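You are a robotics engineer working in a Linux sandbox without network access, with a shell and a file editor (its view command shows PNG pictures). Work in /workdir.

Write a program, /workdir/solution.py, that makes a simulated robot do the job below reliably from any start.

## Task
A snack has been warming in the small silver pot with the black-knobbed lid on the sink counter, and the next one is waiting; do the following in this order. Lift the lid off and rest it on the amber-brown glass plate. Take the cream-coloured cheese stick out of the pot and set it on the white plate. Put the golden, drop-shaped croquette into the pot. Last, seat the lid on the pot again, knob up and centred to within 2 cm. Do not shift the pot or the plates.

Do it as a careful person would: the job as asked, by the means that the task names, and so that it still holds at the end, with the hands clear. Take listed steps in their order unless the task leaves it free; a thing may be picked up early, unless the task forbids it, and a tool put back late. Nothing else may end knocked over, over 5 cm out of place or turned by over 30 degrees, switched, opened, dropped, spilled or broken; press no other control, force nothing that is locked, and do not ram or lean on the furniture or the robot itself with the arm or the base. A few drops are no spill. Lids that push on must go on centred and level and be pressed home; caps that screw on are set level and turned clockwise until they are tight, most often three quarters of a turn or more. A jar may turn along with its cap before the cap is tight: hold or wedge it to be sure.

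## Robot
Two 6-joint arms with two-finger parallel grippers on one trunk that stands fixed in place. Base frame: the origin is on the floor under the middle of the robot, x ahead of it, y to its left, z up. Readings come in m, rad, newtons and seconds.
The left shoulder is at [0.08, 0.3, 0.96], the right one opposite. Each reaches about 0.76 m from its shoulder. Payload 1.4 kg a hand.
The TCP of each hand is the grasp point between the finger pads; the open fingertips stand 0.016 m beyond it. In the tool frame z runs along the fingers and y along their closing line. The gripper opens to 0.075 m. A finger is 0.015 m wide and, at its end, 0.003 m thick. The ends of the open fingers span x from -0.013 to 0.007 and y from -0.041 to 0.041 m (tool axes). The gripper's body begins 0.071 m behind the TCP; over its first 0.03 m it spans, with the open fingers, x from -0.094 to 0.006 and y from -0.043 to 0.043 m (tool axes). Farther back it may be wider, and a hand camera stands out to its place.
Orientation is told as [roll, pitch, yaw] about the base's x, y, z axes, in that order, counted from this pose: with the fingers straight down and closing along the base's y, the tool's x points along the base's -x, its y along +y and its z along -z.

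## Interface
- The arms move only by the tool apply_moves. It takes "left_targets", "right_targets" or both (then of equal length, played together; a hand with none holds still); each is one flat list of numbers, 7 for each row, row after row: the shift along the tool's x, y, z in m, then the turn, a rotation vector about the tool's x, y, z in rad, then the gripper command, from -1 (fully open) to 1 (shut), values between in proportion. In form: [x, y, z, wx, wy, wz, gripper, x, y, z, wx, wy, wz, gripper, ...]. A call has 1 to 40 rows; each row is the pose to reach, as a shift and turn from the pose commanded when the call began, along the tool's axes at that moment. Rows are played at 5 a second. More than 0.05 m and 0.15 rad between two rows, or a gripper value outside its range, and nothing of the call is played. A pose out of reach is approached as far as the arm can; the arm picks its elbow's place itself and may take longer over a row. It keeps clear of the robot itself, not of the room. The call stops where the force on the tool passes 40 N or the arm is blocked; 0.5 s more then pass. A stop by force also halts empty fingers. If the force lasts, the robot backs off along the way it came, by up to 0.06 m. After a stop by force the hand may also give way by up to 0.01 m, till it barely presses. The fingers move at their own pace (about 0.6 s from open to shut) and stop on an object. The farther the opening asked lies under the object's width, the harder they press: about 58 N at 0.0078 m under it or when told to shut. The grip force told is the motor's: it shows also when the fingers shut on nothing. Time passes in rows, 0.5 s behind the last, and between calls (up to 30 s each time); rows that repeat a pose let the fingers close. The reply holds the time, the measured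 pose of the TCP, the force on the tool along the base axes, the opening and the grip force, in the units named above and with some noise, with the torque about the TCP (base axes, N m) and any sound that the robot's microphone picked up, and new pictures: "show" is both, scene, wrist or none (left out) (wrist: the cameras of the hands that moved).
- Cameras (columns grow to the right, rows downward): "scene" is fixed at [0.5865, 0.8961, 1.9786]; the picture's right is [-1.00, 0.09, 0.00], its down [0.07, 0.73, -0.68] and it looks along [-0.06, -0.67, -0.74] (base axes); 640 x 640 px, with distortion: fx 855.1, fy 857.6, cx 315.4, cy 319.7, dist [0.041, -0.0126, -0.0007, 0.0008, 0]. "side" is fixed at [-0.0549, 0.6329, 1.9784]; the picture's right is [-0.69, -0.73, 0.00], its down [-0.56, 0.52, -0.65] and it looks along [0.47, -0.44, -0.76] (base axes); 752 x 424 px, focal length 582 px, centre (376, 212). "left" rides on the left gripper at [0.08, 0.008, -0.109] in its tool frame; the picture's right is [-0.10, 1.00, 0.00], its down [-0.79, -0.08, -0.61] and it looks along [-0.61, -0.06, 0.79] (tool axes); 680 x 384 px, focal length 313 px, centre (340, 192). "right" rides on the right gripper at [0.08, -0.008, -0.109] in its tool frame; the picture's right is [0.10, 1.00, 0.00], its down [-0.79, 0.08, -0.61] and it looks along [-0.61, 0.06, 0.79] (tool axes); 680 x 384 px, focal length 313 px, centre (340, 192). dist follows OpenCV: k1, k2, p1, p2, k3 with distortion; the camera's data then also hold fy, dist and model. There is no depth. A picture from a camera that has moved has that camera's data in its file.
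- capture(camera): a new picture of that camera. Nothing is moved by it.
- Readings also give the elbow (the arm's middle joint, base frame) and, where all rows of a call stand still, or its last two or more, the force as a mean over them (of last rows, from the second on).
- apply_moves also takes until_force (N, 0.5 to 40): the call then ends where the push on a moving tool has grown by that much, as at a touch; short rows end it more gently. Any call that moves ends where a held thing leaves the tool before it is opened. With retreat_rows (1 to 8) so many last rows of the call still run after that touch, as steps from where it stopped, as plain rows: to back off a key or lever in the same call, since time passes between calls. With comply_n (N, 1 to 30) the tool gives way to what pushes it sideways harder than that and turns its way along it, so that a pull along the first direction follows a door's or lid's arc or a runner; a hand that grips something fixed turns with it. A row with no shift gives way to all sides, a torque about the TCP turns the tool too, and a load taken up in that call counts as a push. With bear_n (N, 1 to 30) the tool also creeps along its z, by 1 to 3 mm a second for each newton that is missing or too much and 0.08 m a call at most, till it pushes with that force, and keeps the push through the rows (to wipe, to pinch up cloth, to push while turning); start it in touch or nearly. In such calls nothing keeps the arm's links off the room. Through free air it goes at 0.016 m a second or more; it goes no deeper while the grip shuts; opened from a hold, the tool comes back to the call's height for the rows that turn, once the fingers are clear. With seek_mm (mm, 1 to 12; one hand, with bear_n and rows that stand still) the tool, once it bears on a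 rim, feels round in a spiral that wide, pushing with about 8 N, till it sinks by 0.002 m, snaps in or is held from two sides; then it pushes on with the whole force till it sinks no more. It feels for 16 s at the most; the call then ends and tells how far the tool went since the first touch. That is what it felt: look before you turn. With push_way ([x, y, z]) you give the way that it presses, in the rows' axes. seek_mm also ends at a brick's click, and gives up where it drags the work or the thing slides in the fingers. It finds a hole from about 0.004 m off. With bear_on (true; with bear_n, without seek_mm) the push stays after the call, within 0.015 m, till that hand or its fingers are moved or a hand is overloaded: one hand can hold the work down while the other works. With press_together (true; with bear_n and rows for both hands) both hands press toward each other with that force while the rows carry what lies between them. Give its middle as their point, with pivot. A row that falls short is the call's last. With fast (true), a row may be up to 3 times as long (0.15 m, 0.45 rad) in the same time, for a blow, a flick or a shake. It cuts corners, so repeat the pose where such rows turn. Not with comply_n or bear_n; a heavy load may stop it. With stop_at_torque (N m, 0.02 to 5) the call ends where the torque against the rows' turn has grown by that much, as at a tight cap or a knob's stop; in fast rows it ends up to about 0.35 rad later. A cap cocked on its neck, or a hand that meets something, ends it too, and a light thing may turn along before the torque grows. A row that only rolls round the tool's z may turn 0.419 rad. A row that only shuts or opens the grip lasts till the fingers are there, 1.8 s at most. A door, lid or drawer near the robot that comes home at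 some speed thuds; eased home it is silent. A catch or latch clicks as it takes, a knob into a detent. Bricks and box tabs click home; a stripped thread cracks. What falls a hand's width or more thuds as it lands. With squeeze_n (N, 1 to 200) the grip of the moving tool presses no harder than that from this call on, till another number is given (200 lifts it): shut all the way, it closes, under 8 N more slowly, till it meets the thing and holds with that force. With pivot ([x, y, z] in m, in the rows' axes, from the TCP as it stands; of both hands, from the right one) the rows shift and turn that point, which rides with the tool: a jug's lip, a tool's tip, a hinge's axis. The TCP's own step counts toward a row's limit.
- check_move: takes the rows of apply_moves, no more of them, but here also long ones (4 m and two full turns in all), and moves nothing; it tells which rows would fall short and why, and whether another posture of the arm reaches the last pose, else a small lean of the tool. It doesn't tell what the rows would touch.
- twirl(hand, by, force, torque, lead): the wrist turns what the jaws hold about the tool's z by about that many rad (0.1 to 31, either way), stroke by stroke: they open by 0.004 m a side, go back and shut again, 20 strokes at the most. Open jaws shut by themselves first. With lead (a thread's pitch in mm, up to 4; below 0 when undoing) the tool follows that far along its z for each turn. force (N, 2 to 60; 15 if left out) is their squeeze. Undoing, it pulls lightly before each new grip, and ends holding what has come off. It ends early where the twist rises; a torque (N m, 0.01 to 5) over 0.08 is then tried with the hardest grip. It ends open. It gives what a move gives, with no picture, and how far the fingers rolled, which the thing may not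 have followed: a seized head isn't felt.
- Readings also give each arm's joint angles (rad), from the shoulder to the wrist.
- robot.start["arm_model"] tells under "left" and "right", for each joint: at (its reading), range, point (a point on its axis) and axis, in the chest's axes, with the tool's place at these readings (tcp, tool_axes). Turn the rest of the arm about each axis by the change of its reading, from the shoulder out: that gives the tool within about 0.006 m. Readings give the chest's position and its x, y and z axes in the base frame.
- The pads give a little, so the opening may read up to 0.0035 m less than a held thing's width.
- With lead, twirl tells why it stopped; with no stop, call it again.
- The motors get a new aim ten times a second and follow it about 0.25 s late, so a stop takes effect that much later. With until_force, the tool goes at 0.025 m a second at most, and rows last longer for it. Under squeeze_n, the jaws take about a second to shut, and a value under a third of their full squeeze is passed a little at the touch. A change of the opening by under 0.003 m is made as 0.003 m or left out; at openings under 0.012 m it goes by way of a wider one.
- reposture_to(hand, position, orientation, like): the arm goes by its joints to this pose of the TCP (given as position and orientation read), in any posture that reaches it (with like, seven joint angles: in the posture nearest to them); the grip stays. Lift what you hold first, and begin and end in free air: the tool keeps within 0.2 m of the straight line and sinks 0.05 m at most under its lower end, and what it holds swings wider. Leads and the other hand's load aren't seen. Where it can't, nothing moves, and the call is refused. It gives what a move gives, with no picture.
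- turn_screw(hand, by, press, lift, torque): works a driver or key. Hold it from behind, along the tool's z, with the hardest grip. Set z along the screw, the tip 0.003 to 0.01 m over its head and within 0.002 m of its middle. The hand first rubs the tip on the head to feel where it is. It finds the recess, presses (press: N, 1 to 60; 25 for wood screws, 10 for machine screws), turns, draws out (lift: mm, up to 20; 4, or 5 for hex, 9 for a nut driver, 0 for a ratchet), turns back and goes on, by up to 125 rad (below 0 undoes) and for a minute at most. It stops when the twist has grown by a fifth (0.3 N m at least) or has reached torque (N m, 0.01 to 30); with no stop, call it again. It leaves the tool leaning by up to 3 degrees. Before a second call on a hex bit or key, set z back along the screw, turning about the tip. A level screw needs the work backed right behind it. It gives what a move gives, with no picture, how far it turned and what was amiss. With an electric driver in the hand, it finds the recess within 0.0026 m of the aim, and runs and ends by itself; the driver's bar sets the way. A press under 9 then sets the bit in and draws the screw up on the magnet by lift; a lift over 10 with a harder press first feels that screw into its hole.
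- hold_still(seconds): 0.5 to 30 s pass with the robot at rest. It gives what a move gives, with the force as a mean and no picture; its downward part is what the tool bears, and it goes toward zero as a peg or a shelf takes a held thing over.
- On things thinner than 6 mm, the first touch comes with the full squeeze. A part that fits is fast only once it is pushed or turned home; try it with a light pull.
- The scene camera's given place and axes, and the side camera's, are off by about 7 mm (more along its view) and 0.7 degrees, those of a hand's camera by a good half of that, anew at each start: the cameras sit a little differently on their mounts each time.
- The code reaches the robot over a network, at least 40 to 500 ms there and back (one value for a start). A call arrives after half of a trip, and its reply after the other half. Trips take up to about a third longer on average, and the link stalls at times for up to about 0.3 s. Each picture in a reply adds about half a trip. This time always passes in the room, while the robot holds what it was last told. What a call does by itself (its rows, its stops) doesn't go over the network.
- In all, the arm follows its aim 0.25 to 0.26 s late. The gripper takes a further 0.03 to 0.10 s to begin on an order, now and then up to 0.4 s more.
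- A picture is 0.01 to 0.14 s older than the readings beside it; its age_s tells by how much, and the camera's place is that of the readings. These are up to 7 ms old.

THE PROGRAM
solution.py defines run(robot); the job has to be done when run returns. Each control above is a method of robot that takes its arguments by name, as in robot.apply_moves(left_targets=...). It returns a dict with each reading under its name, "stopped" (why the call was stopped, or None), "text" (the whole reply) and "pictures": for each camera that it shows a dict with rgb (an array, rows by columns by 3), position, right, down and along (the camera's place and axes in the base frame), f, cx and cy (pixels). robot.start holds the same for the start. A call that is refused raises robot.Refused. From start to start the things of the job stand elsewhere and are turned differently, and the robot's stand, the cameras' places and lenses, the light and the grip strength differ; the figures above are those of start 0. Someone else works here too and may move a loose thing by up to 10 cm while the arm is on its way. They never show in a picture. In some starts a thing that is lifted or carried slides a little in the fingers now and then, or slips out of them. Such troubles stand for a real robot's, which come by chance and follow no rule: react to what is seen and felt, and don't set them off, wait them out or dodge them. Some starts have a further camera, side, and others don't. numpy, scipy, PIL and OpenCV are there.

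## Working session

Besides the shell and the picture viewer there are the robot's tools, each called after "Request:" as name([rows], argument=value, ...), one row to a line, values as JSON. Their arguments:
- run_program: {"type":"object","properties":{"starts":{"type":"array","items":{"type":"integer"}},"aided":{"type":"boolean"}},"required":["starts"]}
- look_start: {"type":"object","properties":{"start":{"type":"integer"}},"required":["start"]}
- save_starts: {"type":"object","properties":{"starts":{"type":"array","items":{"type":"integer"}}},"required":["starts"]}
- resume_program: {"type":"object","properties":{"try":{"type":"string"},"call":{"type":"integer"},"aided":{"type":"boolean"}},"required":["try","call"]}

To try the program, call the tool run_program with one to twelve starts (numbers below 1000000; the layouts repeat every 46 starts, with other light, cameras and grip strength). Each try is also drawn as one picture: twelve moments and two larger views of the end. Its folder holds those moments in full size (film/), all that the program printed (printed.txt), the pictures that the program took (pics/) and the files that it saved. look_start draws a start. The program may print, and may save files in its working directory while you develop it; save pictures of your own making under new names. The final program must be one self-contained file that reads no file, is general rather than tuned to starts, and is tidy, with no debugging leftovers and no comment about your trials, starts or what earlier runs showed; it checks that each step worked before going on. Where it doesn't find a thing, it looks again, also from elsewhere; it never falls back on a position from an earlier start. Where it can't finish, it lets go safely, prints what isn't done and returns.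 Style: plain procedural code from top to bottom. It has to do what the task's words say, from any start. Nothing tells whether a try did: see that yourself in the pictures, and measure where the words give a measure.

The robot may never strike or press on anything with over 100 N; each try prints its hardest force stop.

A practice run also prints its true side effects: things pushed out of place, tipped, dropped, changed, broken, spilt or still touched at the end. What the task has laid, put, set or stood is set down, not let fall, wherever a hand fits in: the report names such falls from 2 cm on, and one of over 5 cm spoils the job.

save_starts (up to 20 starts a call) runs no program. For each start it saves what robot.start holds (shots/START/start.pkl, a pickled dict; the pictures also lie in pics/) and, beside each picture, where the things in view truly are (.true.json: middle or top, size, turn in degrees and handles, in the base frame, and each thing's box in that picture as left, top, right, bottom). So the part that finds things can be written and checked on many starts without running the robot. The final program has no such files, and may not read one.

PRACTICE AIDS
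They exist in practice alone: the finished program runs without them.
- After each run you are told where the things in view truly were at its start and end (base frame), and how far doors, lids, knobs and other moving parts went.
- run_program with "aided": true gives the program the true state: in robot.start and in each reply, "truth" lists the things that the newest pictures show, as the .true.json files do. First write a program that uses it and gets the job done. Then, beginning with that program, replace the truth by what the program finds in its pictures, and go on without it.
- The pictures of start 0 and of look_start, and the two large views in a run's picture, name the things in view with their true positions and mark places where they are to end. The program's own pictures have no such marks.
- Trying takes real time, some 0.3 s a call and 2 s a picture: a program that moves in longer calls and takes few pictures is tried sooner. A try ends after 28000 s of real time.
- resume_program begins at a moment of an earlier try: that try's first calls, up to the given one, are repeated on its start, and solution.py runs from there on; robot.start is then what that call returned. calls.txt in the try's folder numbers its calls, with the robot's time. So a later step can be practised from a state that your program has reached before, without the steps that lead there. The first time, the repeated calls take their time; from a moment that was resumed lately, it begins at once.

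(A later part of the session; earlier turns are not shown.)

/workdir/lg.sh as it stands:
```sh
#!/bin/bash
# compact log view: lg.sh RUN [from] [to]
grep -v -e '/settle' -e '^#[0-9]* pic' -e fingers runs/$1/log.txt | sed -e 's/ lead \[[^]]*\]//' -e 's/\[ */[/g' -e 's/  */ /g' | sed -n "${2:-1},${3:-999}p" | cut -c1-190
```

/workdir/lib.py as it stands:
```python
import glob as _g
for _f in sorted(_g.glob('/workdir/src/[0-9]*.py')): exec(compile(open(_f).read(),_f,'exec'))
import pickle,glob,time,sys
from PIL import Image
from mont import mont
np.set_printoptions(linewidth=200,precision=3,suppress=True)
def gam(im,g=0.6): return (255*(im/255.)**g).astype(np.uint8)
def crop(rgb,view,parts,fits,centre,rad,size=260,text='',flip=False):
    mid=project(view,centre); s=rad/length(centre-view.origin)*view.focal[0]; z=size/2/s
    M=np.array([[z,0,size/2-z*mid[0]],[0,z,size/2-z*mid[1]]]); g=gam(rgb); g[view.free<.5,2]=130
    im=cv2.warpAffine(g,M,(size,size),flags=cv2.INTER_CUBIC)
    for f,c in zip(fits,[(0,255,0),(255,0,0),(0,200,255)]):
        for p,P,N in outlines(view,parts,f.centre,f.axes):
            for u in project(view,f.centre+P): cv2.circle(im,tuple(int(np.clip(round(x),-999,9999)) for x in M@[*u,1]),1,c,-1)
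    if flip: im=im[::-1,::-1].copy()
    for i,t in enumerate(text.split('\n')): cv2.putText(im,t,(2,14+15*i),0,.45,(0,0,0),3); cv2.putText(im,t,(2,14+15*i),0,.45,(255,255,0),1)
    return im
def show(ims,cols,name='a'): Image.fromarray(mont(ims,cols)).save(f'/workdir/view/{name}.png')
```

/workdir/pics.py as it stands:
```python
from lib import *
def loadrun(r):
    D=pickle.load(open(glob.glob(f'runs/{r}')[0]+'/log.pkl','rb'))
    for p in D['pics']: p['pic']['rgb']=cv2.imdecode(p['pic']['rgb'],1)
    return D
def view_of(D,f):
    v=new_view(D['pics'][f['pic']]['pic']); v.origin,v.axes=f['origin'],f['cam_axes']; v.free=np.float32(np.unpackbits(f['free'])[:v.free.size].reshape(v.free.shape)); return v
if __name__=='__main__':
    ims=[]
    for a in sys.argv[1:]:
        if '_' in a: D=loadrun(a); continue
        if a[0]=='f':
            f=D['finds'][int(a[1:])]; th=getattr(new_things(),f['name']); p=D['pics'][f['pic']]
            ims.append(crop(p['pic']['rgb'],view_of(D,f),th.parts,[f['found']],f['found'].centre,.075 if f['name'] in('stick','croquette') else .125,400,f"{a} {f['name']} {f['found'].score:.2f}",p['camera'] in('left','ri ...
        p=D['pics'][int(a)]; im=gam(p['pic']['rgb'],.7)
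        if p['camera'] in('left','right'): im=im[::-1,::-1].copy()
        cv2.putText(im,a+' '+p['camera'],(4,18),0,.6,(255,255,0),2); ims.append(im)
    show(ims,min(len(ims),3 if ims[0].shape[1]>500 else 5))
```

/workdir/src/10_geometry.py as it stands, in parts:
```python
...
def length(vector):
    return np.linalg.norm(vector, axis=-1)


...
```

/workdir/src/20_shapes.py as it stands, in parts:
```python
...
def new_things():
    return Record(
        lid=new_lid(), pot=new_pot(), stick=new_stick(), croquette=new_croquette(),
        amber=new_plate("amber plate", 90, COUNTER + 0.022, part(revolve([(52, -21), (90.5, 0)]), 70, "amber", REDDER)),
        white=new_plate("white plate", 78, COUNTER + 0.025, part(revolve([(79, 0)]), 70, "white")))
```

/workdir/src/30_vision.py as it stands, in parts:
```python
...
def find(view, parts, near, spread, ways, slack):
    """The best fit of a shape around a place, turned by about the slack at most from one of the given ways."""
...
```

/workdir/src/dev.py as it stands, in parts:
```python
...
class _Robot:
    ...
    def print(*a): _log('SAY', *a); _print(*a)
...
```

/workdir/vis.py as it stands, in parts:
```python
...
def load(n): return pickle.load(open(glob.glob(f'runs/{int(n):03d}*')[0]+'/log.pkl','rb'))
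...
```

View /workdir/view/a.png

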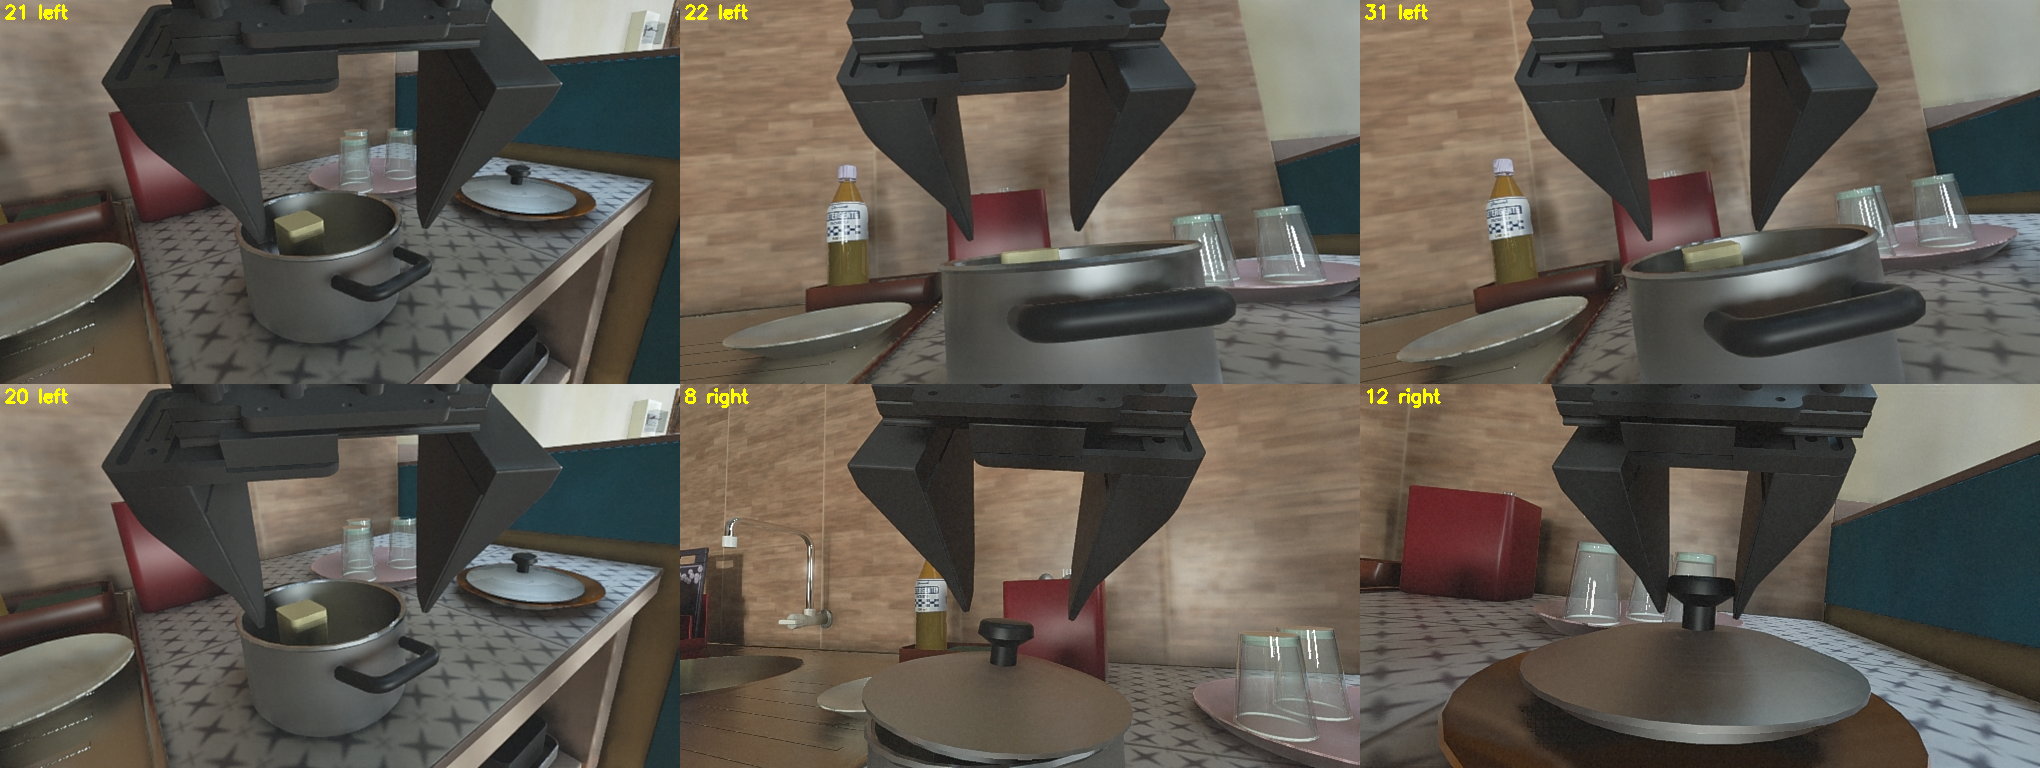

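```bash
cd /workdir && ./lg.sh 010_start5 66 230 | grep -v -e 'scene\|side' -e twist
```

```text
 find35 pic20 left pot 0.77/0.93 [0.6384 0.002 0.9209] axis [0. 0. 1.] r0.05 err [4.4 3. 0.4] 0.1s
#49 t=77 l move_thing/inspect/travel 5 at [0.4623 0.0861 1.1019] pitch 35 miss [4. -0.6 -6.3] F [-0.4, 0.3, -2.6] gap 0.0749 0.0
 find36 pic21 left stick 0.84/0.61 [0.6407 0.0227 0.9625] axis [0. 0. 1.] yaw -5 r0.05 err [4.7 2.7 1.5] 0.5s
 plan cheese stick -> white plate left cost 8.5 pitch 60 grip 0.024 handles 176 0.1s
#51 t=80 l move_thing/pick/travel 10 at [0.5911 0.0277 1.0167] pitch 60 miss [-0.6 3.5 4. ] F [-2.9, 2.8, 0.3] gap 0.049 0.1
 find37 pic22 left stick 0.04/0.29 [0.64 0.0244 0.9693] axis [0.01 0. 1. ] yaw -5 r0.03 err [4. 4.4 8.3] 0.2s
SAY Setback: the cheese stick has moved.
#53 t=82 l do_step/recover/set_opening 3 at [0.5912 0.0275 1.0162] pitch 60 miss [-0.5 3.3 3.5] F [-5.3, 4.0, -2.2] gap 0.059 0.0
#54 t=85 l do_step/recover/shift_straight 8 at [0.5602 0.0282 1.0412] pitch 60 miss [3.4 -0.5 -5.8] F [4.8, -2.0, -0.7] gap 0.059 0.1
 plan cheese stick -> white plate left cost 8.5 pitch 60 grip 0.024 handles 176 0.3s
#55 t=88 l move_thing/inspect/travel 11 at [0.5395 0.2647 1.0836] pitch 39 miss [-0.2 -0.5 0.2] F [-10.7, 0.7, -7.2] gap 0.0749 0.0
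 find38 pic23 left white 0.88/1.00 [0.7585 0.2649 0.9452] axis [0. -0.01 1. ] r0.05 err [3.5 0.9 0.7] 0.1s
#57 t=90 l move_thing/inspect/travel 6 at [0.6307 0.2612 1.0166] pitch 43 miss [-2.9 -2.7 2.2] F [-8.3, 0.6, -3.0] gap 0.0749 0.0
 find39 pic24 left white 0.94/0.99 [0.756 0.2632 0.9454] axis [-0.02 0. 1. ] r0.05 err [1.2 -0.8 0.9] 0.1s
 find43 pic27 right white 0.90/1.00 [0.7464 0.2664 0.9391] axis [-0.01 -0. 1. ] r0.05 err [-8.5 2.5 -5.4] 0.1s
#62 t=95 l move_thing/inspect/travel 12 at [0.4482 0.0944 1.109 ] pitch 35 miss [2.3 -0. -2.5] F [-1.5, 0.9, -3.0] gap 0.0749 0.1
 find44 pic28 left pot 0.86/1.00 [0.6365 0.0016 0.9206] axis [0.01 -0. 1. ] r0.05 err [2.7 2.5 0.1] 0.1s
#64 t=97 l move_thing/inspect/travel 5 at [0.5132 0.0573 1.0566] pitch 38 miss [-1.6 0.9 3.4] F [5.8, -1.8, 4.7] gap 0.0749 0.0
 find45 pic29 left pot 0.79/0.93 [0.6374 0.0011 0.9201] axis [0. 0. 1.] r0.05 err [3.5 2.1 -0.4] 0.2s
#66 t=99 l move_thing/inspect/travel 3 at [0.5123 0.0742 1.0648] pitch 38 miss [2.9 -3. -5.1] F [0.8, -0.4, -0.9] gap 0.0749 0.1
 find46 pic30 left stick 0.84/0.59 [0.6425 0.0237 0.9612] axis [0. 0. 1.] yaw -5 r0.05 err [6.5 3.7 0.2] 0.7s
 plan cheese stick -> white plate left cost 10.9 pitch 64 grip 0.024 handles 176 0.1s
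#68 t=103 l move_thing/pick/travel 10 at [0.5915 0.0262 1.0178] pitch 64 miss [-0.2 1. 8.6] F [0.4, 0.6, 2.9] gap 0.0511 0.0
 find47 pic31 left stick 0.00/0.23 [0.6418 0.0283 0.9672] axis [0.01 0.01 1. ] yaw -9 r0.03 err [5.8 8.3 6.2] 0.2s
#70 t=106 l move_thing/pick/shift_straight 8 at [0.6351 0.0231 0.9961] pitch 65 miss [-1.6 -1. 6.8] F [-7.1, 4.4, -1.6] gap 0.0511 0.0
#73 t=113 l move_thing/pick/set_opening 10 at [0.6369 0.0233 0.9907] pitch 65 miss [0.3 -0.7 3.4] F [-5.2, 2.4, -0.8] gap 0.0266 4.7
#74 t=118 l move_thing/place/travel 24 at [0.7265 0.2614 1.028 ] pitch 65 miss [-4. -1.2 1.3] F [-3.4, 0.4, -1.1] gap 0.0266 4.8
 TRUE stick [0.731, 0.269, 0.999] tilt 8 yaw -93.0 
 find50 pic34 right white 0.85/0.86 [0.7555 0.2618 0.945 ] axis [-0.01 0. 1. ] r0.13 err [0.6 -2.2 0.5] 0.1s
 find51 pic35 left other 0.62/0.67 [0.7329 0.2659 0.9976] axis [-0.03 -0.09 1. ] r0.01 0.1s
 find52 pic35 left white 0.31/0.24 [0.7556 0.2618 0.9442] axis [-0. 0. 1.] r0.01 err [0.6 -2.2 -0.3] 0.1s
#79 t=121 l move_thing/place/travel 3 at [0.7286 0.2598 1.0244] pitch 64 miss [-2.5 -1.3 -4. ] F [-10.1, 0.2, -2.4] gap 0.0266 5.0
#80 t=123 l place/lower/shift_straight 4 at [0.7273 0.2611 1.0047] pitch 62 miss [-3.7 -0.1 -2.7] F [2.9, -0.4, 0.4] gap 0.0266 4.9
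#87 t=134 l place/let_go/set_opening 5 at [0.7297 0.2604 0.9953] pitch 62 miss [-1.3 -0.7 -4.1] F [-0.1, 0.0, -0.3] gap 0.0367 0.3
#88 t=136 l place/let_go/shift_straight 8 at [0.6878 0.2656 1.0227] pitch 61 miss [1.8 2.8 -7.3] F [7.7, -0.5, 2.1] gap 0.0367 0.1
#89 t=138 l check_outcome/inspect/travel 6 at [0.5695 0.2676 1.0709] pitch 41 miss [1.3 2.5 -3.7] F [10.6, -0.5, 4.6] gap 0.0745 0.1
 TRUE stick [0.728, 0.272, 0.964] tilt 0 yaw -87.0 
 find53 pic36 left stick 0.80/1.00 [0.7339 0.269 0.963 ] axis [0.01 -0. 1. ] yaw 4 r0.05 err [5.9 -3. -1. ] 0.3s
 plan croquette -> pot left cost 1.6 pitch 36 grip 0.001 handles 176 10.4s
#91 t=152 l move_thing/inspect/travel 10 at [0.4449 0.0944 1.1122] pitch 35 miss [0.3 1.7 0.6] F [-1.8, 2.6, -3.2] gap 0.0745 0.2
 find54 pic37 left pot 0.83/1.00 [0.6369 0.0015 0.9204] axis [0. -0. 1.] r0.05 err [3.1 2.5 -0.1] 0.1s
#93 t=154 l move_thing/inspect/travel 5 at [0.5116 0.0569 1.0564] pitch 38 miss [-3.6 0.6 3.2] F [-6.2, 3.6, -2.9] gap 0.0745 0.0
 find55 pic38 left pot 0.78/0.93 [0.6383 0.0028 0.9203] axis [0. 0. 1.] r0.05 err [4.4 3.8 -0.2] 0.1s
 find58 pic41 right pot 0.32/0.84 [0.6129 0.0502 0.9417] axis [0.07 0.02 1. ] r0.05 err [-18.3 51.8 21.1] 0.1s
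#98 t=158 l move_thing/inspect/travel 7 at [0.4833 0.1897 1.0434] pitch 29 miss [3.5 -2.5 -3.5] F [6.6, -1.7, 3.3] gap 0.0745 0.0
 find59 pic42 left croquette 0.77/1.00 [0.5739 0.1791 0.9379] axis [0. -0. 1.] r0.05 err [5. 3.1 -0.1] 0.2s
 plan croquette -> pot left cost 1.6 pitch 36 grip 0.001 handles 172 23.2s
#100 t=183 l move_thing/pick/travel 5 at [0.5397 0.187 0.9889] pitch 36 miss [-1.4 0.2 5.2] F [0.3, -0.4, 4.2] gap 0.0594 0.1
 find60 pic43 left croquette 0.74/1.00 [0.573 0.1785 0.9372] axis [0.01 -0.01 1. ] r0.03 err [4. 2.5 -0.8] 0.1s
#102 t=186 l move_thing/pick/shift_straight 8 at [0.5645 0.1805 0.9469] pitch 36 miss [-4.3 1. 2.4] F [-3.8, 0.3, -0.6] gap 0.0594 0.0
#104 t=191 l move_thing/pick/set_opening 10 at [0.5687 0.1794 0.943 ] pitch 36 miss [-0. -0.1 0.5] F [-3.3, 0.3, -0.3] gap 0.0418 6.4
#105 t=196 l move_thing/place/travel 17 at [0.6466 0.0023 1.0342] pitch 63 miss [-0.9 3. -0.2] F [8.8, -4.5, 3.7] gap 0.0418 5.6
 TRUE croquette [0.647, 0.002, 1.039] tilt 27 yaw -51.0 
 find63 pic47 left other 0.27/0.72 [0.6524 -0.0025 1.0291] axis [-0.37 0.26 0.89] r0.01 0.1s
 find64 pic47 left pot 0.64/0.57 [0.6375 -0.0017 0.9183] axis [-0.01 0. 1. ] r0.01 err [3.2 -0.5 -2.2] 0.1s
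#110 t=200 l move_thing/place/travel 2 at [0.645 -0.0023 1.0328] pitch 63 miss [-1.3 3.9 0.1] F [3.0, 0.3, 1.7] gap 0.0418 6.8
#111 t=202 l place/lower/shift_straight 8 at [0.6455 -0.005 0.978 ] pitch 58 miss [-0.8 1.2 0.3] F [8.4, -4.6, 2.4] gap 0.0418 6.8
#114 t=207 l place/let_go/set_opening 5 at [0.646 -0.0041 0.972 ] pitch 57 miss [-0.3 2.1 2.3] F [-0.2, 0.3, 0.2] gap 0.0518 0.1
#115 t=209 l place/let_go/shift_straight 8 at [0.6113 0.0145 0.9996] pitch 57 miss [2.7 -0.1 -6.9] F [7.4, -3.4, 1.6] gap 0.0518 0.1
#116 t=212 l check_outcome/inspect/travel 10 at [0.4478 0.091 1.1031] pitch 35 miss [2.7 0.4 -6.7] F [8.3, -2.6, 4.6] gap 0.0749 0.0
 TRUE croquette [0.651, -0.009, 0.952] tilt 0 yaw -49.0 
 TRUE pot [0.632, 0.001, 0.958] tilt 0 yaw -4.0 
 find65 pic48 left pot 0.81/1.00 [0.6351 0.0041 0.9207] axis [0. -0. 1.] r0.05 err [3.2 3.1 0.2] 0.2s
#118 t=214 l check_outcome/inspect/travel 5 at [0.5087 0.0584 1.0578] pitch 38 miss [-4.6 -0.2 4.6] F [-7.4, 4.5, -4.3] gap 0.0749 0.1
 find66 pic49 left pot 0.78/0.95 [0.6372 0.0064 0.9201] axis [0. -0. 1.] r0.05 err [5.2 5.4 -0.4] 0.2s
 gold share 0.108
 plan lid -> pot right cost 2.2 pitch 60 grip 0.036 handles 172 0.1s
#120 t=219 l take_turn/park/travel 15 at [0.2616 0.2998 1.1009] pitch 32 miss [1.6 -0.2 0.9] F [2.4, -2.9, 3.0] gap 0.0749 0.0
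#121 t=222 r move_thing/inspect/travel 12 at [0.4444 -0.0882 1.1126] pitch 35 miss [0.4 -1.7 1.8] F [-3.5, -3.0, -4.6] gap 0.0745 0.1
 find67 pic50 right pot 0.81/1.00 [0.6241 0.009 0.9236] axis [0.01 -0. 1. ] r0.05 err [-7.7 7.9 3.1] 0.1s
#123 t=224 r move_thing/inspect/travel 6 at [0.5126 -0.0449 1.0434] pitch 38 miss [-3.8 -3.8 0.4] F [-7.0, -5.2, -3.9] gap 0.0745 0.2
 find68 pic51 right pot 0.33/0.80 [0.6166 0.0258 0.9564] axis [0.01 -0.02 1. ] r0.05 err [-15. 24.1 35.9] 0.2s
 find69 pic51 right pot 0.38/0.89 [0.7737 0.0852 0.9251] axis [-0.08 -0.04 1. ] r0.14 err [138.8 82.5 4.4] 0.6s
 find72 pic54 left pot 0.72/0.70 [0.6259 0.0127 0.9223] axis [0. -0.01 1. ] r0.05 err [-6. 11.3 1.8] 0.1s
#128 t=229 r move_thing/inspect/travel 8 at [0.5054 -0.1994 1.0577] pitch 29 miss [0.5 0.9 -3.3] F [-4.0, -0.8, -4.0] gap 0.0745 0.1
 find73 pic55 right lid 0.73/1.00 [0.5979 -0.1925 0.9386] axis [0.02 0. 1. ] r0.05 err [-4.7 3.5 1.1] 0.2s
 plan lid -> pot right cost 2.0 pitch 56 grip 0.036 handles 172 0.1s
#130 t=232 r move_thing/pick/travel 8 at [0.5548 -0.2054 1.0004] pitch 55 miss [1.1 1. -4.6] F [5.0, 1.1, 0.9] gap 0.0472 0.0
 find74 pic56 right lid 0.57/1.00 [0.6017 -0.1917 0.9389] axis [-0. 0. 1.] r0.03 err [-1.4 4.3 1.4] 0.2s
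#132 t=234 r move_thing/pick/shift_straight 8 at [0.5913 -0.1959 0.9786] pitch 55 miss [-5. -2.6 -0.8] F [-5.8, -1.4, -0.5] gap 0.0472 0.1
#134 t=239 r move_thing/pick/set_opening 10 at [0.599 -0.1928 0.9811] pitch 56 miss [2.7 0.5 3.7] F [-1.3, -0.8, 1.0] gap 0.0328 37.2
#135 t=243 r move_thing/place/travel 19 at [0.6145 0.0227 1.0594] pitch 59 miss [0.3 -1.8 -0.8] F [3.3, 2.0, 2.0] gap 0.0328 37.1
 TRUE lid [0.624, 0.015, 1.029] tilt 3 yaw -101.0 [[0.623, 0.015, 1.047]]
 find77 pic59 left pot 0.66/0.56 [0.6191 0.0235 0.9199] axis [-0.01 0.01 1. ] r0.13 err [-13.4 22.9 -0.6] 0.2s
 find78 pic60 right other 0.62/0.91 [0.6178 0.0235 1.0178] axis [-0.03 0.03 1. ] r0.01 0.2s
 find79 pic60 right pot 0.09/0.35 [0.6173 0.0264 0.9212] axis [0.08 0.1 0.99] r0.01 err [-11.9 29.1 0.4] 0.0s
#140 t=246 r move_thing/place/travel 2 at [0.6131 0.0241 1.058 ] pitch 58 miss [-1.1 -0.1 -1.8] F [-8.9, -4.6, -4.0] gap 0.0328 36.5
#141 t=248 r place/lower/shift_straight 3 at [0.6165 0.0263 1.0485] pitch 59 miss [2.2 2.1 4.7] F [8.8, 4.7, 5.5] gap 0.0328 37.1
 !! None ["right hand out of reach, approached as far as the arm can: row 1 (row 1: the arm can't take that pose from this posture; short by 0.0 m and 0.052 rad)"]
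#144 t=252 r place/let_go/set_opening 5 at [0.6142 0.0255 1.049 ] pitch 61 miss [0. 0. 0.] F [1.8, 1.6, 0.5] gap 0.0428 0.1
SAY Setback: the right hand stopped short: out of reach.
#145 t=257 r do_step/recover/travel 18 at [0.5985 -0.1945 0.9812] pitch 56 miss [-0.5 -1.7 -19.9] F [4.0, 1.4, 1.7] gap 0.0428 0.1
#146 t=258 r recover/lower/shift_straight 3 at [0.5984 -0.1942 0.9752] pitch 57 miss [-0.7 -1.4 -14.9] F [3.1, 1.1, 1.9] gap 0.0428 0.1
#149 t=262 r recover/let_go/set_opening 5 at [0.5992 -0.1935 0.9764] pitch 57 miss [0.1 -0.7 -5.7] F [2.4, 0.4, 0.4] gap 0.0529 0.1
#150 t=265 r recover/let_go/shift_straight 8 at [0.5622 -0.2068 0.9948] pitch 57 miss [3. -0.8 -19. ] F [4.8, 1.6, 0.5] gap 0.0529 0.1
#151 t=267 r check_outcome/inspect/travel 8 at [0.5068 -0.2082 1.0417] pitch 30 miss [-1.5 -3.6 -15.3] F [1.4, -1.0, -0.6] gap 0.0749 0.0
 TRUE lid [0.628, -0.003, 1.018] tilt 5 yaw -93.0 [[0.629, -0.004, 1.035]]
 TRUE croquette [0.655, -0.02, 0.952] tilt 0 yaw -44.0 
 TRUE pot [0.635, -0.012, 0.958] tilt 0 yaw 0.0 
 find80 pic61 right lid 0.08/0.93 [0.6593 -0.1797 0.9499] axis [0.19 0. 0.98] r0.05 err [34.6 -176.7 -51. ] 0.2s
 find81 pic61 right lid 0.15/0.82 [0.7515 -0.0796 0.9428] axis [-0.09 -0.08 0.99] r0.14 err [122. -78.1 -57.8] 0.5s
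 find82 pic61 right lid 0.31/0.96 [0.5342 -0.0465 0.9486] axis [0.29 0.26 0.92] r0.14 err [-88.8 -38.9 -53.3] 2.2s
 find83 pic61 right lid 0.30/0.81 [0.5012 -0.0725 0.9712] axis [0.45 0.49 0.75] r0.14 err [-119. -60.9 -33.7] 2.6s
#153 t=275 r check_outcome/inspect/travel 7 at [0.4485 -0.0874 1.0491] pitch 28 miss [0.5 -3.7 -23.7] F [0.1, -0.8, -2.8] gap 0.0749 0.1
 find84 pic62 right lid 0.25/0.97 [0.5375 -0.0433 0.9501] axis [0.29 0.41 0.86] r0.05 err [-85.4 -33.1 -52.8] 0.2s
 find85 pic62 right lid 0.33/0.95 [0.5588 0.0313 0.9329] axis [0.07 0.02 1. ] r0.14 err [-67.9 34.7 -67.6] 0.5s
 find86 pic62 right lid 0.29/0.97 [0.5334 0.0061 0.9492] axis [0.19 0.18 0.97] r0.14 err [-91.4 12.2 -51.9] 1.8s
 find87 pic62 right lid 0.31/0.96 [0.5059 -0.0121 0.9652] axis [0.61 0.35 0.71] r0.14 err [-111.4 -2.9 -40.4] 2.1s
 find88 pic62 right lid 0.46/0.95 [0.6227 0.0107 0.9978] axis [0.07 -0.1 0.99] r0.07 err [-4.1 12.1 -2.8] 0.4s
#155 t=282 r check_outcome/inspect/travel 4 at [0.4835 -0.0607 1.0983] pitch 41 miss [-4.6 -6. -17.1] F [0.5, -1.1, 0.4] gap 0.0749 0.1
 find89 pic63 right lid 0.55/1.00 [0.6206 0.0053 1.0015] axis [0.04 -0.08 1. ] r0.05 err [-6.7 7. 1. ] 0.2s
 find90 pic63 right lid 0.27/1.00 [0.7255 0.0666 0.9444] axis [-0.19 -0.13 0.97] r0.14 err [94.2 67.3 -56.5] 0.4s
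 find91 pic63 right lid 0.33/1.00 [0.7106 0.0559 0.9534] axis [-0.17 -0.16 0.97] r0.14 err [79.7 56.1 -47.6] 1.2s
 find92 pic63 right lid 0.34/0.76 [0.5025 -0.0027 0.9646] axis [0.64 0. 0.77] r0.14 err [-114.3 0.4 -40. ] 1.4s
 find93 pic63 right lid 0.54/1.00 [0.62 0.0045 1.0019] axis [0.04 -0.08 1. ] r0.07 err [-7.2 6.2 1.3] 0.6s
 plan lid -> pot right cost 2.4 pitch 60 grip 0.036 handles 172 0.1s
#157 t=287 r move_thing/inspect/travel 2 at [0.4834 -0.0618 1.0994] pitch 41 miss [-2.1 -2.5 -19.7] F [2.6, 0.8, 1.1] gap 0.0749 0.2
 find94 pic64 right lid 0.53/1.00 [0.6198 0.0029 1.0025] axis [0.04 -0.07 1. ] r0.05 err [-7.5 4.7 2. ] 0.2s
 find95 pic64 right lid 0.30/1.00 [0.6113 0.1882 0.9336] axis [0.05 0.15 0.99] r0.14 err [-15.8 193.9 -67.2] 0.4s
 find96 pic64 right lid 0.32/1.00 [0.7092 0.0577 0.9542] axis [-0.15 -0.18 0.97] r0.14 err [78.6 57.6 -46.8] 1.2s
 find97 pic64 right lid 0.35/0.76 [0.5037 -0.0032 0.9642] axis [0.64 -0. 0.77] r0.14 err [-113.1 -0.2 -40.3] 1.5s
 find98 pic64 right lid 0.35/1.00 [0.6412 0.0091 0.9912] axis [-0.03 -0.05 1. ] r0.07 err [12.8 11.2 -9.4] 0.5s
 plan lid -> pot right cost 2.4 pitch 60 grip 0.036 handles 172 0.0s
#159 t=293 r move_thing/pick/travel 6 at [0.5746 -0.024 1.0554] pitch 61 miss [-3.6 -1.1 -10.1] F [-1.8, -0.1, 2.1] gap 0.0475 0.1
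 find99 pic65 right lid 0.63/1.00 [0.6219 0.0041 1.005 ] axis [0.07 -0.05 1. ] r0.03 err [-4.9 6.2 4.4] 0.2s
#161 t=296 r move_thing/pick/shift_straight 8 at [0.6176 -0.0013 1.035 ] pitch 61 miss [-1.8 -1. -9.9] F [-10.2, -6.3, -4.3] gap 0.0475 0.1
#165 t=303 r move_thing/pick/set_opening 10 at [0.6191 0.0002 1.0368] pitch 60 miss [-0.1 0.6 -6.3] F [-0.9, -0.7, 0.3] gap 0.0328 34.9
#166 t=305 r move_thing/place/travel 4 at [0.6161 0.0133 1.0382] pitch 63 miss [4.1 -9.8 -11.5] F [7.3, 3.1, 4.1] gap 0.0328 34.1
 TRUE lid [0.628, 0.005, 1.019] tilt 0 yaw -90.0 [[0.628, 0.005, 1.036]]
 TRUE croquette [0.659, -0.015, 0.952] tilt 0 yaw -42.0 
 TRUE pot [0.639, -0.008, 0.958] tilt 0 yaw 3.0 
 find100 pic69 right other 0.59/0.90 [0.6201 0.0152 1.0066] axis [-0.01 -0. 1. ] r0.01 0.2s
 find101 pic69 right pot 0.42/0.61 [0.6173 0.0243 0.9147] axis [0.13 0.04 0.99] r0.01 err [-16.8 33.9 -6.2] 0.1s
#171 t=307 r move_thing/place/travel 2 at [0.6162 0.0134 1.0378] pitch 63 miss [3.3 -10.7 -11.4] F [0.6, -2.0, 1.5] gap 0.0328 34.7
#172 t=309 r place/lower/shift_straight 4 at [0.6217 0.0198 1.0374] pitch 66 miss [8.6 -4.4 4.2] F [6.3, 1.6, 4.7] gap 0.0328 34.1
#175 t=313 r place/let_go/set_opening 5 at [0.6163 0.0242 1.035 ] pitch 68 miss [3.3 0. 9.8] F [0.4, -1.3, 2.1] gap 0.0425 0.4
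#176 t=316 r place/let_go/shift_straight 9 at [0.5794 -0.0006 1.0436] pitch 68 miss [1.9 -0.9 -20.8] F [5.8, 3.1, 1.3] gap 0.0425 0.1
#177 t=318 r check_outcome/inspect/travel 7 at [0.5004 -0.0396 1.0914] pitch 44 miss [-2.7 -4.7 -16.2] F [-7.5, -4.6, -7.7] gap 0.0745 0.1
 TRUE lid [0.63, 0.014, 1.019] tilt 0 yaw -90.0 [[0.63, 0.014, 1.036]]
 find102 pic70 right lid 0.56/1.00 [0.6232 0.0232 1.0036] axis [-0.01 -0. 1. ] r0.05 err [-6.9 9.2 2.1] 0.2s
#179 t=322 r park/travel 15 at [0.2617 -0.3027 1.0843] pitch 32 miss [1.7 -2.7 -15.7] F [0.5, 1.9, 2.1] gap 0.0745 0.0
SAY Done.
```

```bash
cd /workdir && python pics.py 010_start5 50 51 60 47 49 63; grep -h -o "out of reach[^']*'" -r runs/00*/printed.txt | sort | uniq -c | sort -rn | head -5; python - <<'E'
import pickle,glob
seen=set()
for f in glob.glob('runs/00[345]*/log.pkl'):
    for t,r,c in pickle.load(open(f,'rb')):
        if isinstance(r,dict) and 'out of reach' in r.get('text',''):
            for l in r['text'].split('\n'):
                if 'reach' in l or 'command' in l:
                    if l[:90] not in seen: seen.add(l[:90]); print(f,t,r['stopped'],l[:420])
E
```

```text
      2 out of reach'
runs/003_start0/log.pkl up None left hand out of reach, approached as far as the arm can: row 5 (row 5: joint 4 at its end (1 is at the shoulder); short by 0.013 m and 0.0 rad)
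runs/003_start0/log.pkl up None right hand out of reach, approached as far as the arm can: row 6 (row 6: joint 4 at its end (1 is at the shoulder); short by 0.027 m and 0.0 rad)
runs/003_start0/log.pkl view None right hand out of reach, approached as far as the arm can: row 3 (row 3: joint 4 at its end (1 is at the shoulder); short by 0.034 m and 0.105 rad)
runs/003_start0/log.pkl view None left hand out of reach, approached as far as the arm can: row 2 (row 2: joint 4 at its end (1 is at the shoulder); short by 0.039 m and 0.087 rad)
```

View /workdir/view/a.png

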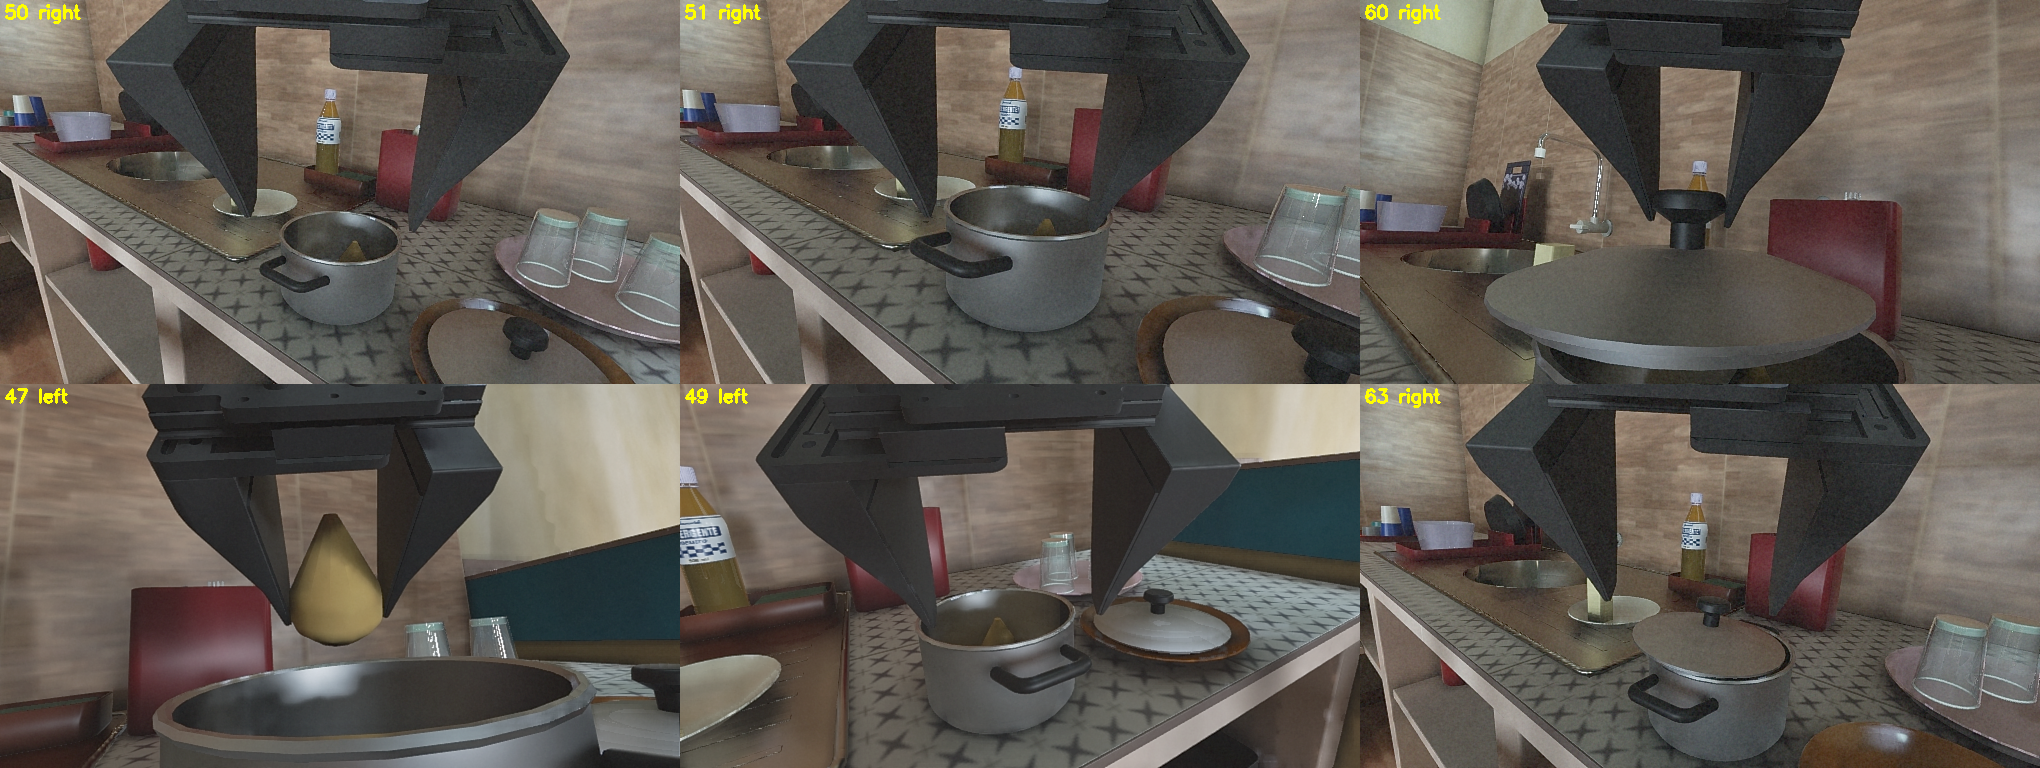

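```bash
cd /workdir && grep -n "^#14[1-4] " runs/010_start5/log.txt | cut -c1-220; cat > t_finds.py <<'E'
# t_finds.py PATTERN [redo]: summary of logged finds against truth by (who, name, camera kind)
from pics import *
from multiprocessing import Pool
import collections
OFF={'lid':.0175,'pot':.038,'croquette':.01,'stick':-.0005,'amber':-.010,'white':-.011}
redo=len(sys.argv)>2
def one(r):
    D=loadrun(r.split('/')[1]); out=[]; things=new_things()
    for i,f in enumerate(D['finds']):
        p=D['pics'][f['pic']]
        if f['name'] not in OFF or f['name'] not in p['truth'] or len(f['axes'])>4: continue
        who=f['who'].split('/'); w=[x for x in who if x not in('seek','find')][-1]
        if w in('seek_widely',): continue
        T=np.array(p['truth'][f['name']]['centre']); g=f['found']; t=0
        if length((f['near']-T)[:2])>f['spread'][0]+.012: continue
        if redo:
            t=time.process_time(); th=getattr(things,f['name']); g=find(view_of(D,f),th.parts,f['near'],f['spread'],f['axes'],f['lean']); t=time.process_time()-t
        e=1000*(g.centre+OFF[f['name']]*g.axes[:,2]-T)
        out.append((r.split('/')[1],i,w,f['name'],'hand' if p['arm'] else 'fixed',g.score,g.shown,e,f['found'].score,t))
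    return out
if __name__=='__main__':
    with Pool(2) as P: R=sum(P.map(one,sorted(glob.glob('runs/'+sys.argv[1])),1),[])
    G=collections.defaultdict(list)
    for r in R: G[r[2:5]].append(r)
    for k in sorted(G):
        s=np.array([r[5] for r in G[k]]); print(k,len(s),'score pct',np.percentile(s,[0,10,50]).round(2),'t %.2f'%np.mean([r[9] for r in G[k]]),'| low:',' '.join(f'{r[0][9:]}:f{r[1]}:{r[5]:.2f}/{r[6]:.1f}/{length(r[7]):.0f}' for r in G[k] if r[5]<.5 and k[0]!='watch')[:400], '| wrong:',' '.join(f'{r[0][9:]}:f{r[1]}:{r[5]:.2f}/{length(r[7]):.0f}' for r in G[k] if r[5]>.4 and length(r[7][:2])>28)[:300])
    if redo: print('better',sum(r[5]>r[8]+.08 for r in R),'worse',[(r[0],r[1]) for r in R if r[5]<r[8]-.08])
E
OMP_NUM_THREADS=1 python t_finds.py '010*'
```

```text
264:#141 t=248 r place/lower/shift_straight 3 at [0.6165 0.0263 1.0485] pitch 59 miss [2.2 2.1 4.7] lead [0. 0. 0.] F [8.8, 4.7, 5.5] gap 0.0328 37.1
265:#142 t=249 r place/lower/settle 3 at [0.6153 0.0253 1.0491] pitch 60 miss [ 1.   1.1 13.3] lead [-0.9 -0.9 -1.4] F [-3.8, -1.4, -0.2] gap 0.0328 36.8
266:#143 t=250 r place/lower/settle 3 at [0.6141 0.0244 1.0477] pitch 61 miss [-0.2  0.1 11.9] lead [-1.3 -1.4 -4. ] F [-8.5, -4.0, -2.5] gap 0.0328 36.8
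268:#144 t=252 r place/let_go/set_opening 5 at [0.6142 0.0255 1.049 ] pitch 61 miss [0. 0. 0.] lead [0. 0. 0.] F [1.8, 1.6, 0.5] gap 0.0428 0.1
('check_load', 'amber', 'hand') 10 score pct [0.   0.01 0.11] t 0.00 | low: 0:f24:0.12/0.2/7 1:f23:0.23/0.2/0 13:f24:0.01/0.1/3 18:f22:0.11/0.2/3 2:f23:0.15/0.2/3 3:f23:0.08/0.2/7 4:f23:0.00/0.1/1 5:f24:0.18/0.2/6 6:f24:0.15/0.2/3 7:f22:0.02/0.2/2 | wrong: 
('check_load', 'pot', 'hand') 17 score pct [0.   0.01 0.28] t 0.00 | low: 1:f86:0.09/0.1/3 13:f82:0.01/0.0/5 18:f146:0.00/0.0/12 2:f83:0.06/0.0/8 3:f101:0.00/0.0/4 4:f80:0.04/0.0/1 6:f63:0.37/0.3/2 6:f81:0.16/0.1/8 7:f67:0.28/0.3/5 7:f104:0.07/0.0/7 | wrong: 
('check_load', 'white', 'hand') 9 score pct [0.31 0.59 0.77] t 0.00 | low: 5:f52:0.31/0.2/2 | wrong: 
('pick', 'croquette', 'hand') 9 score pct [0.66 0.67 0.72] t 0.00 | low:  | wrong: 
('pick', 'lid', 'hand') 25 score pct [0.29 0.35 0.61] t 0.00 | low: 18:f99:0.36/1.0/25 18:f114:0.34/1.0/23 18:f129:0.29/1.0/12 18:f141:0.31/1.0/11 | wrong: 
('pick', 'stick', 'hand') 19 score pct [0.   0.04 0.27] t 0.00 | low: 0:f41:0.04/0.3/9 0:f55:0.26/0.5/5 0:f69:0.07/0.3/7 0:f83:0.06/0.3/10 0:f97:0.27/0.5/4 0:f111:0.27/0.5/4 0:f125:0.05/0.3/16 0:f139:0.27/0.4/5 13:f41:0.48/0.6/12 5:f37:0.04/0.3/10 5:f47:0.00/0.2/12 | wrong: 
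('sight', 'amber', 'hand') 20 score pct [0.69 0.71 0.76] t 0.00 | low:  | wrong: 
('sight', 'croquette', 'hand') 9 score pct [0.77 0.77 0.81] t 0.00 | low:  | wrong: 
('sight', 'lid', 'hand') 50 score pct [0.35 0.53 0.66] t 0.00 | low: 18:f85:0.47/1.0/9 7:f24:0.35/1.0/12 7:f94:0.35/1.0/13 | wrong: 
('sight', 'pot', 'hand') 102 score pct [0.33 0.72 0.78] t 0.00 | low: 5:f68:0.33/0.8/46 | wrong: 
('sight', 'stick', 'hand') 29 score pct [0.75 0.77 0.82] t 0.00 | low:  | wrong: 
('sight', 'white', 'hand') 38 score pct [0.81 0.9  0.94] t 0.00 | low:  | wrong: 
('watch', 'amber', 'fixed') 38 score pct [0.25 0.36 0.59] t 0.00 | low:  | wrong: 
('watch', 'amber', 'hand') 14 score pct [0.   0.04 0.23] t 0.00 | low:  | wrong: 5:f15:0.51/46
('watch', 'pot', 'fixed') 82 score pct [0.28 0.68 0.76] t 0.00 | low:  | wrong: 1:f61:0.52/50 4:f59:0.45/43 5:f76:0.69/29
('watch', 'pot', 'hand') 38 score pct [0.   0.62 0.67] t 0.00 | low:  | wrong: 
('watch', 'white', 'fixed') 56 score pct [0.34 0.69 0.88] t 0.00 | low:  | wrong: 4:f31:0.95/30
('watch', 'white', 'hand') 28 score pct [0.48 0.66 0.86] t 0.00 | low:  | wrong: 
```

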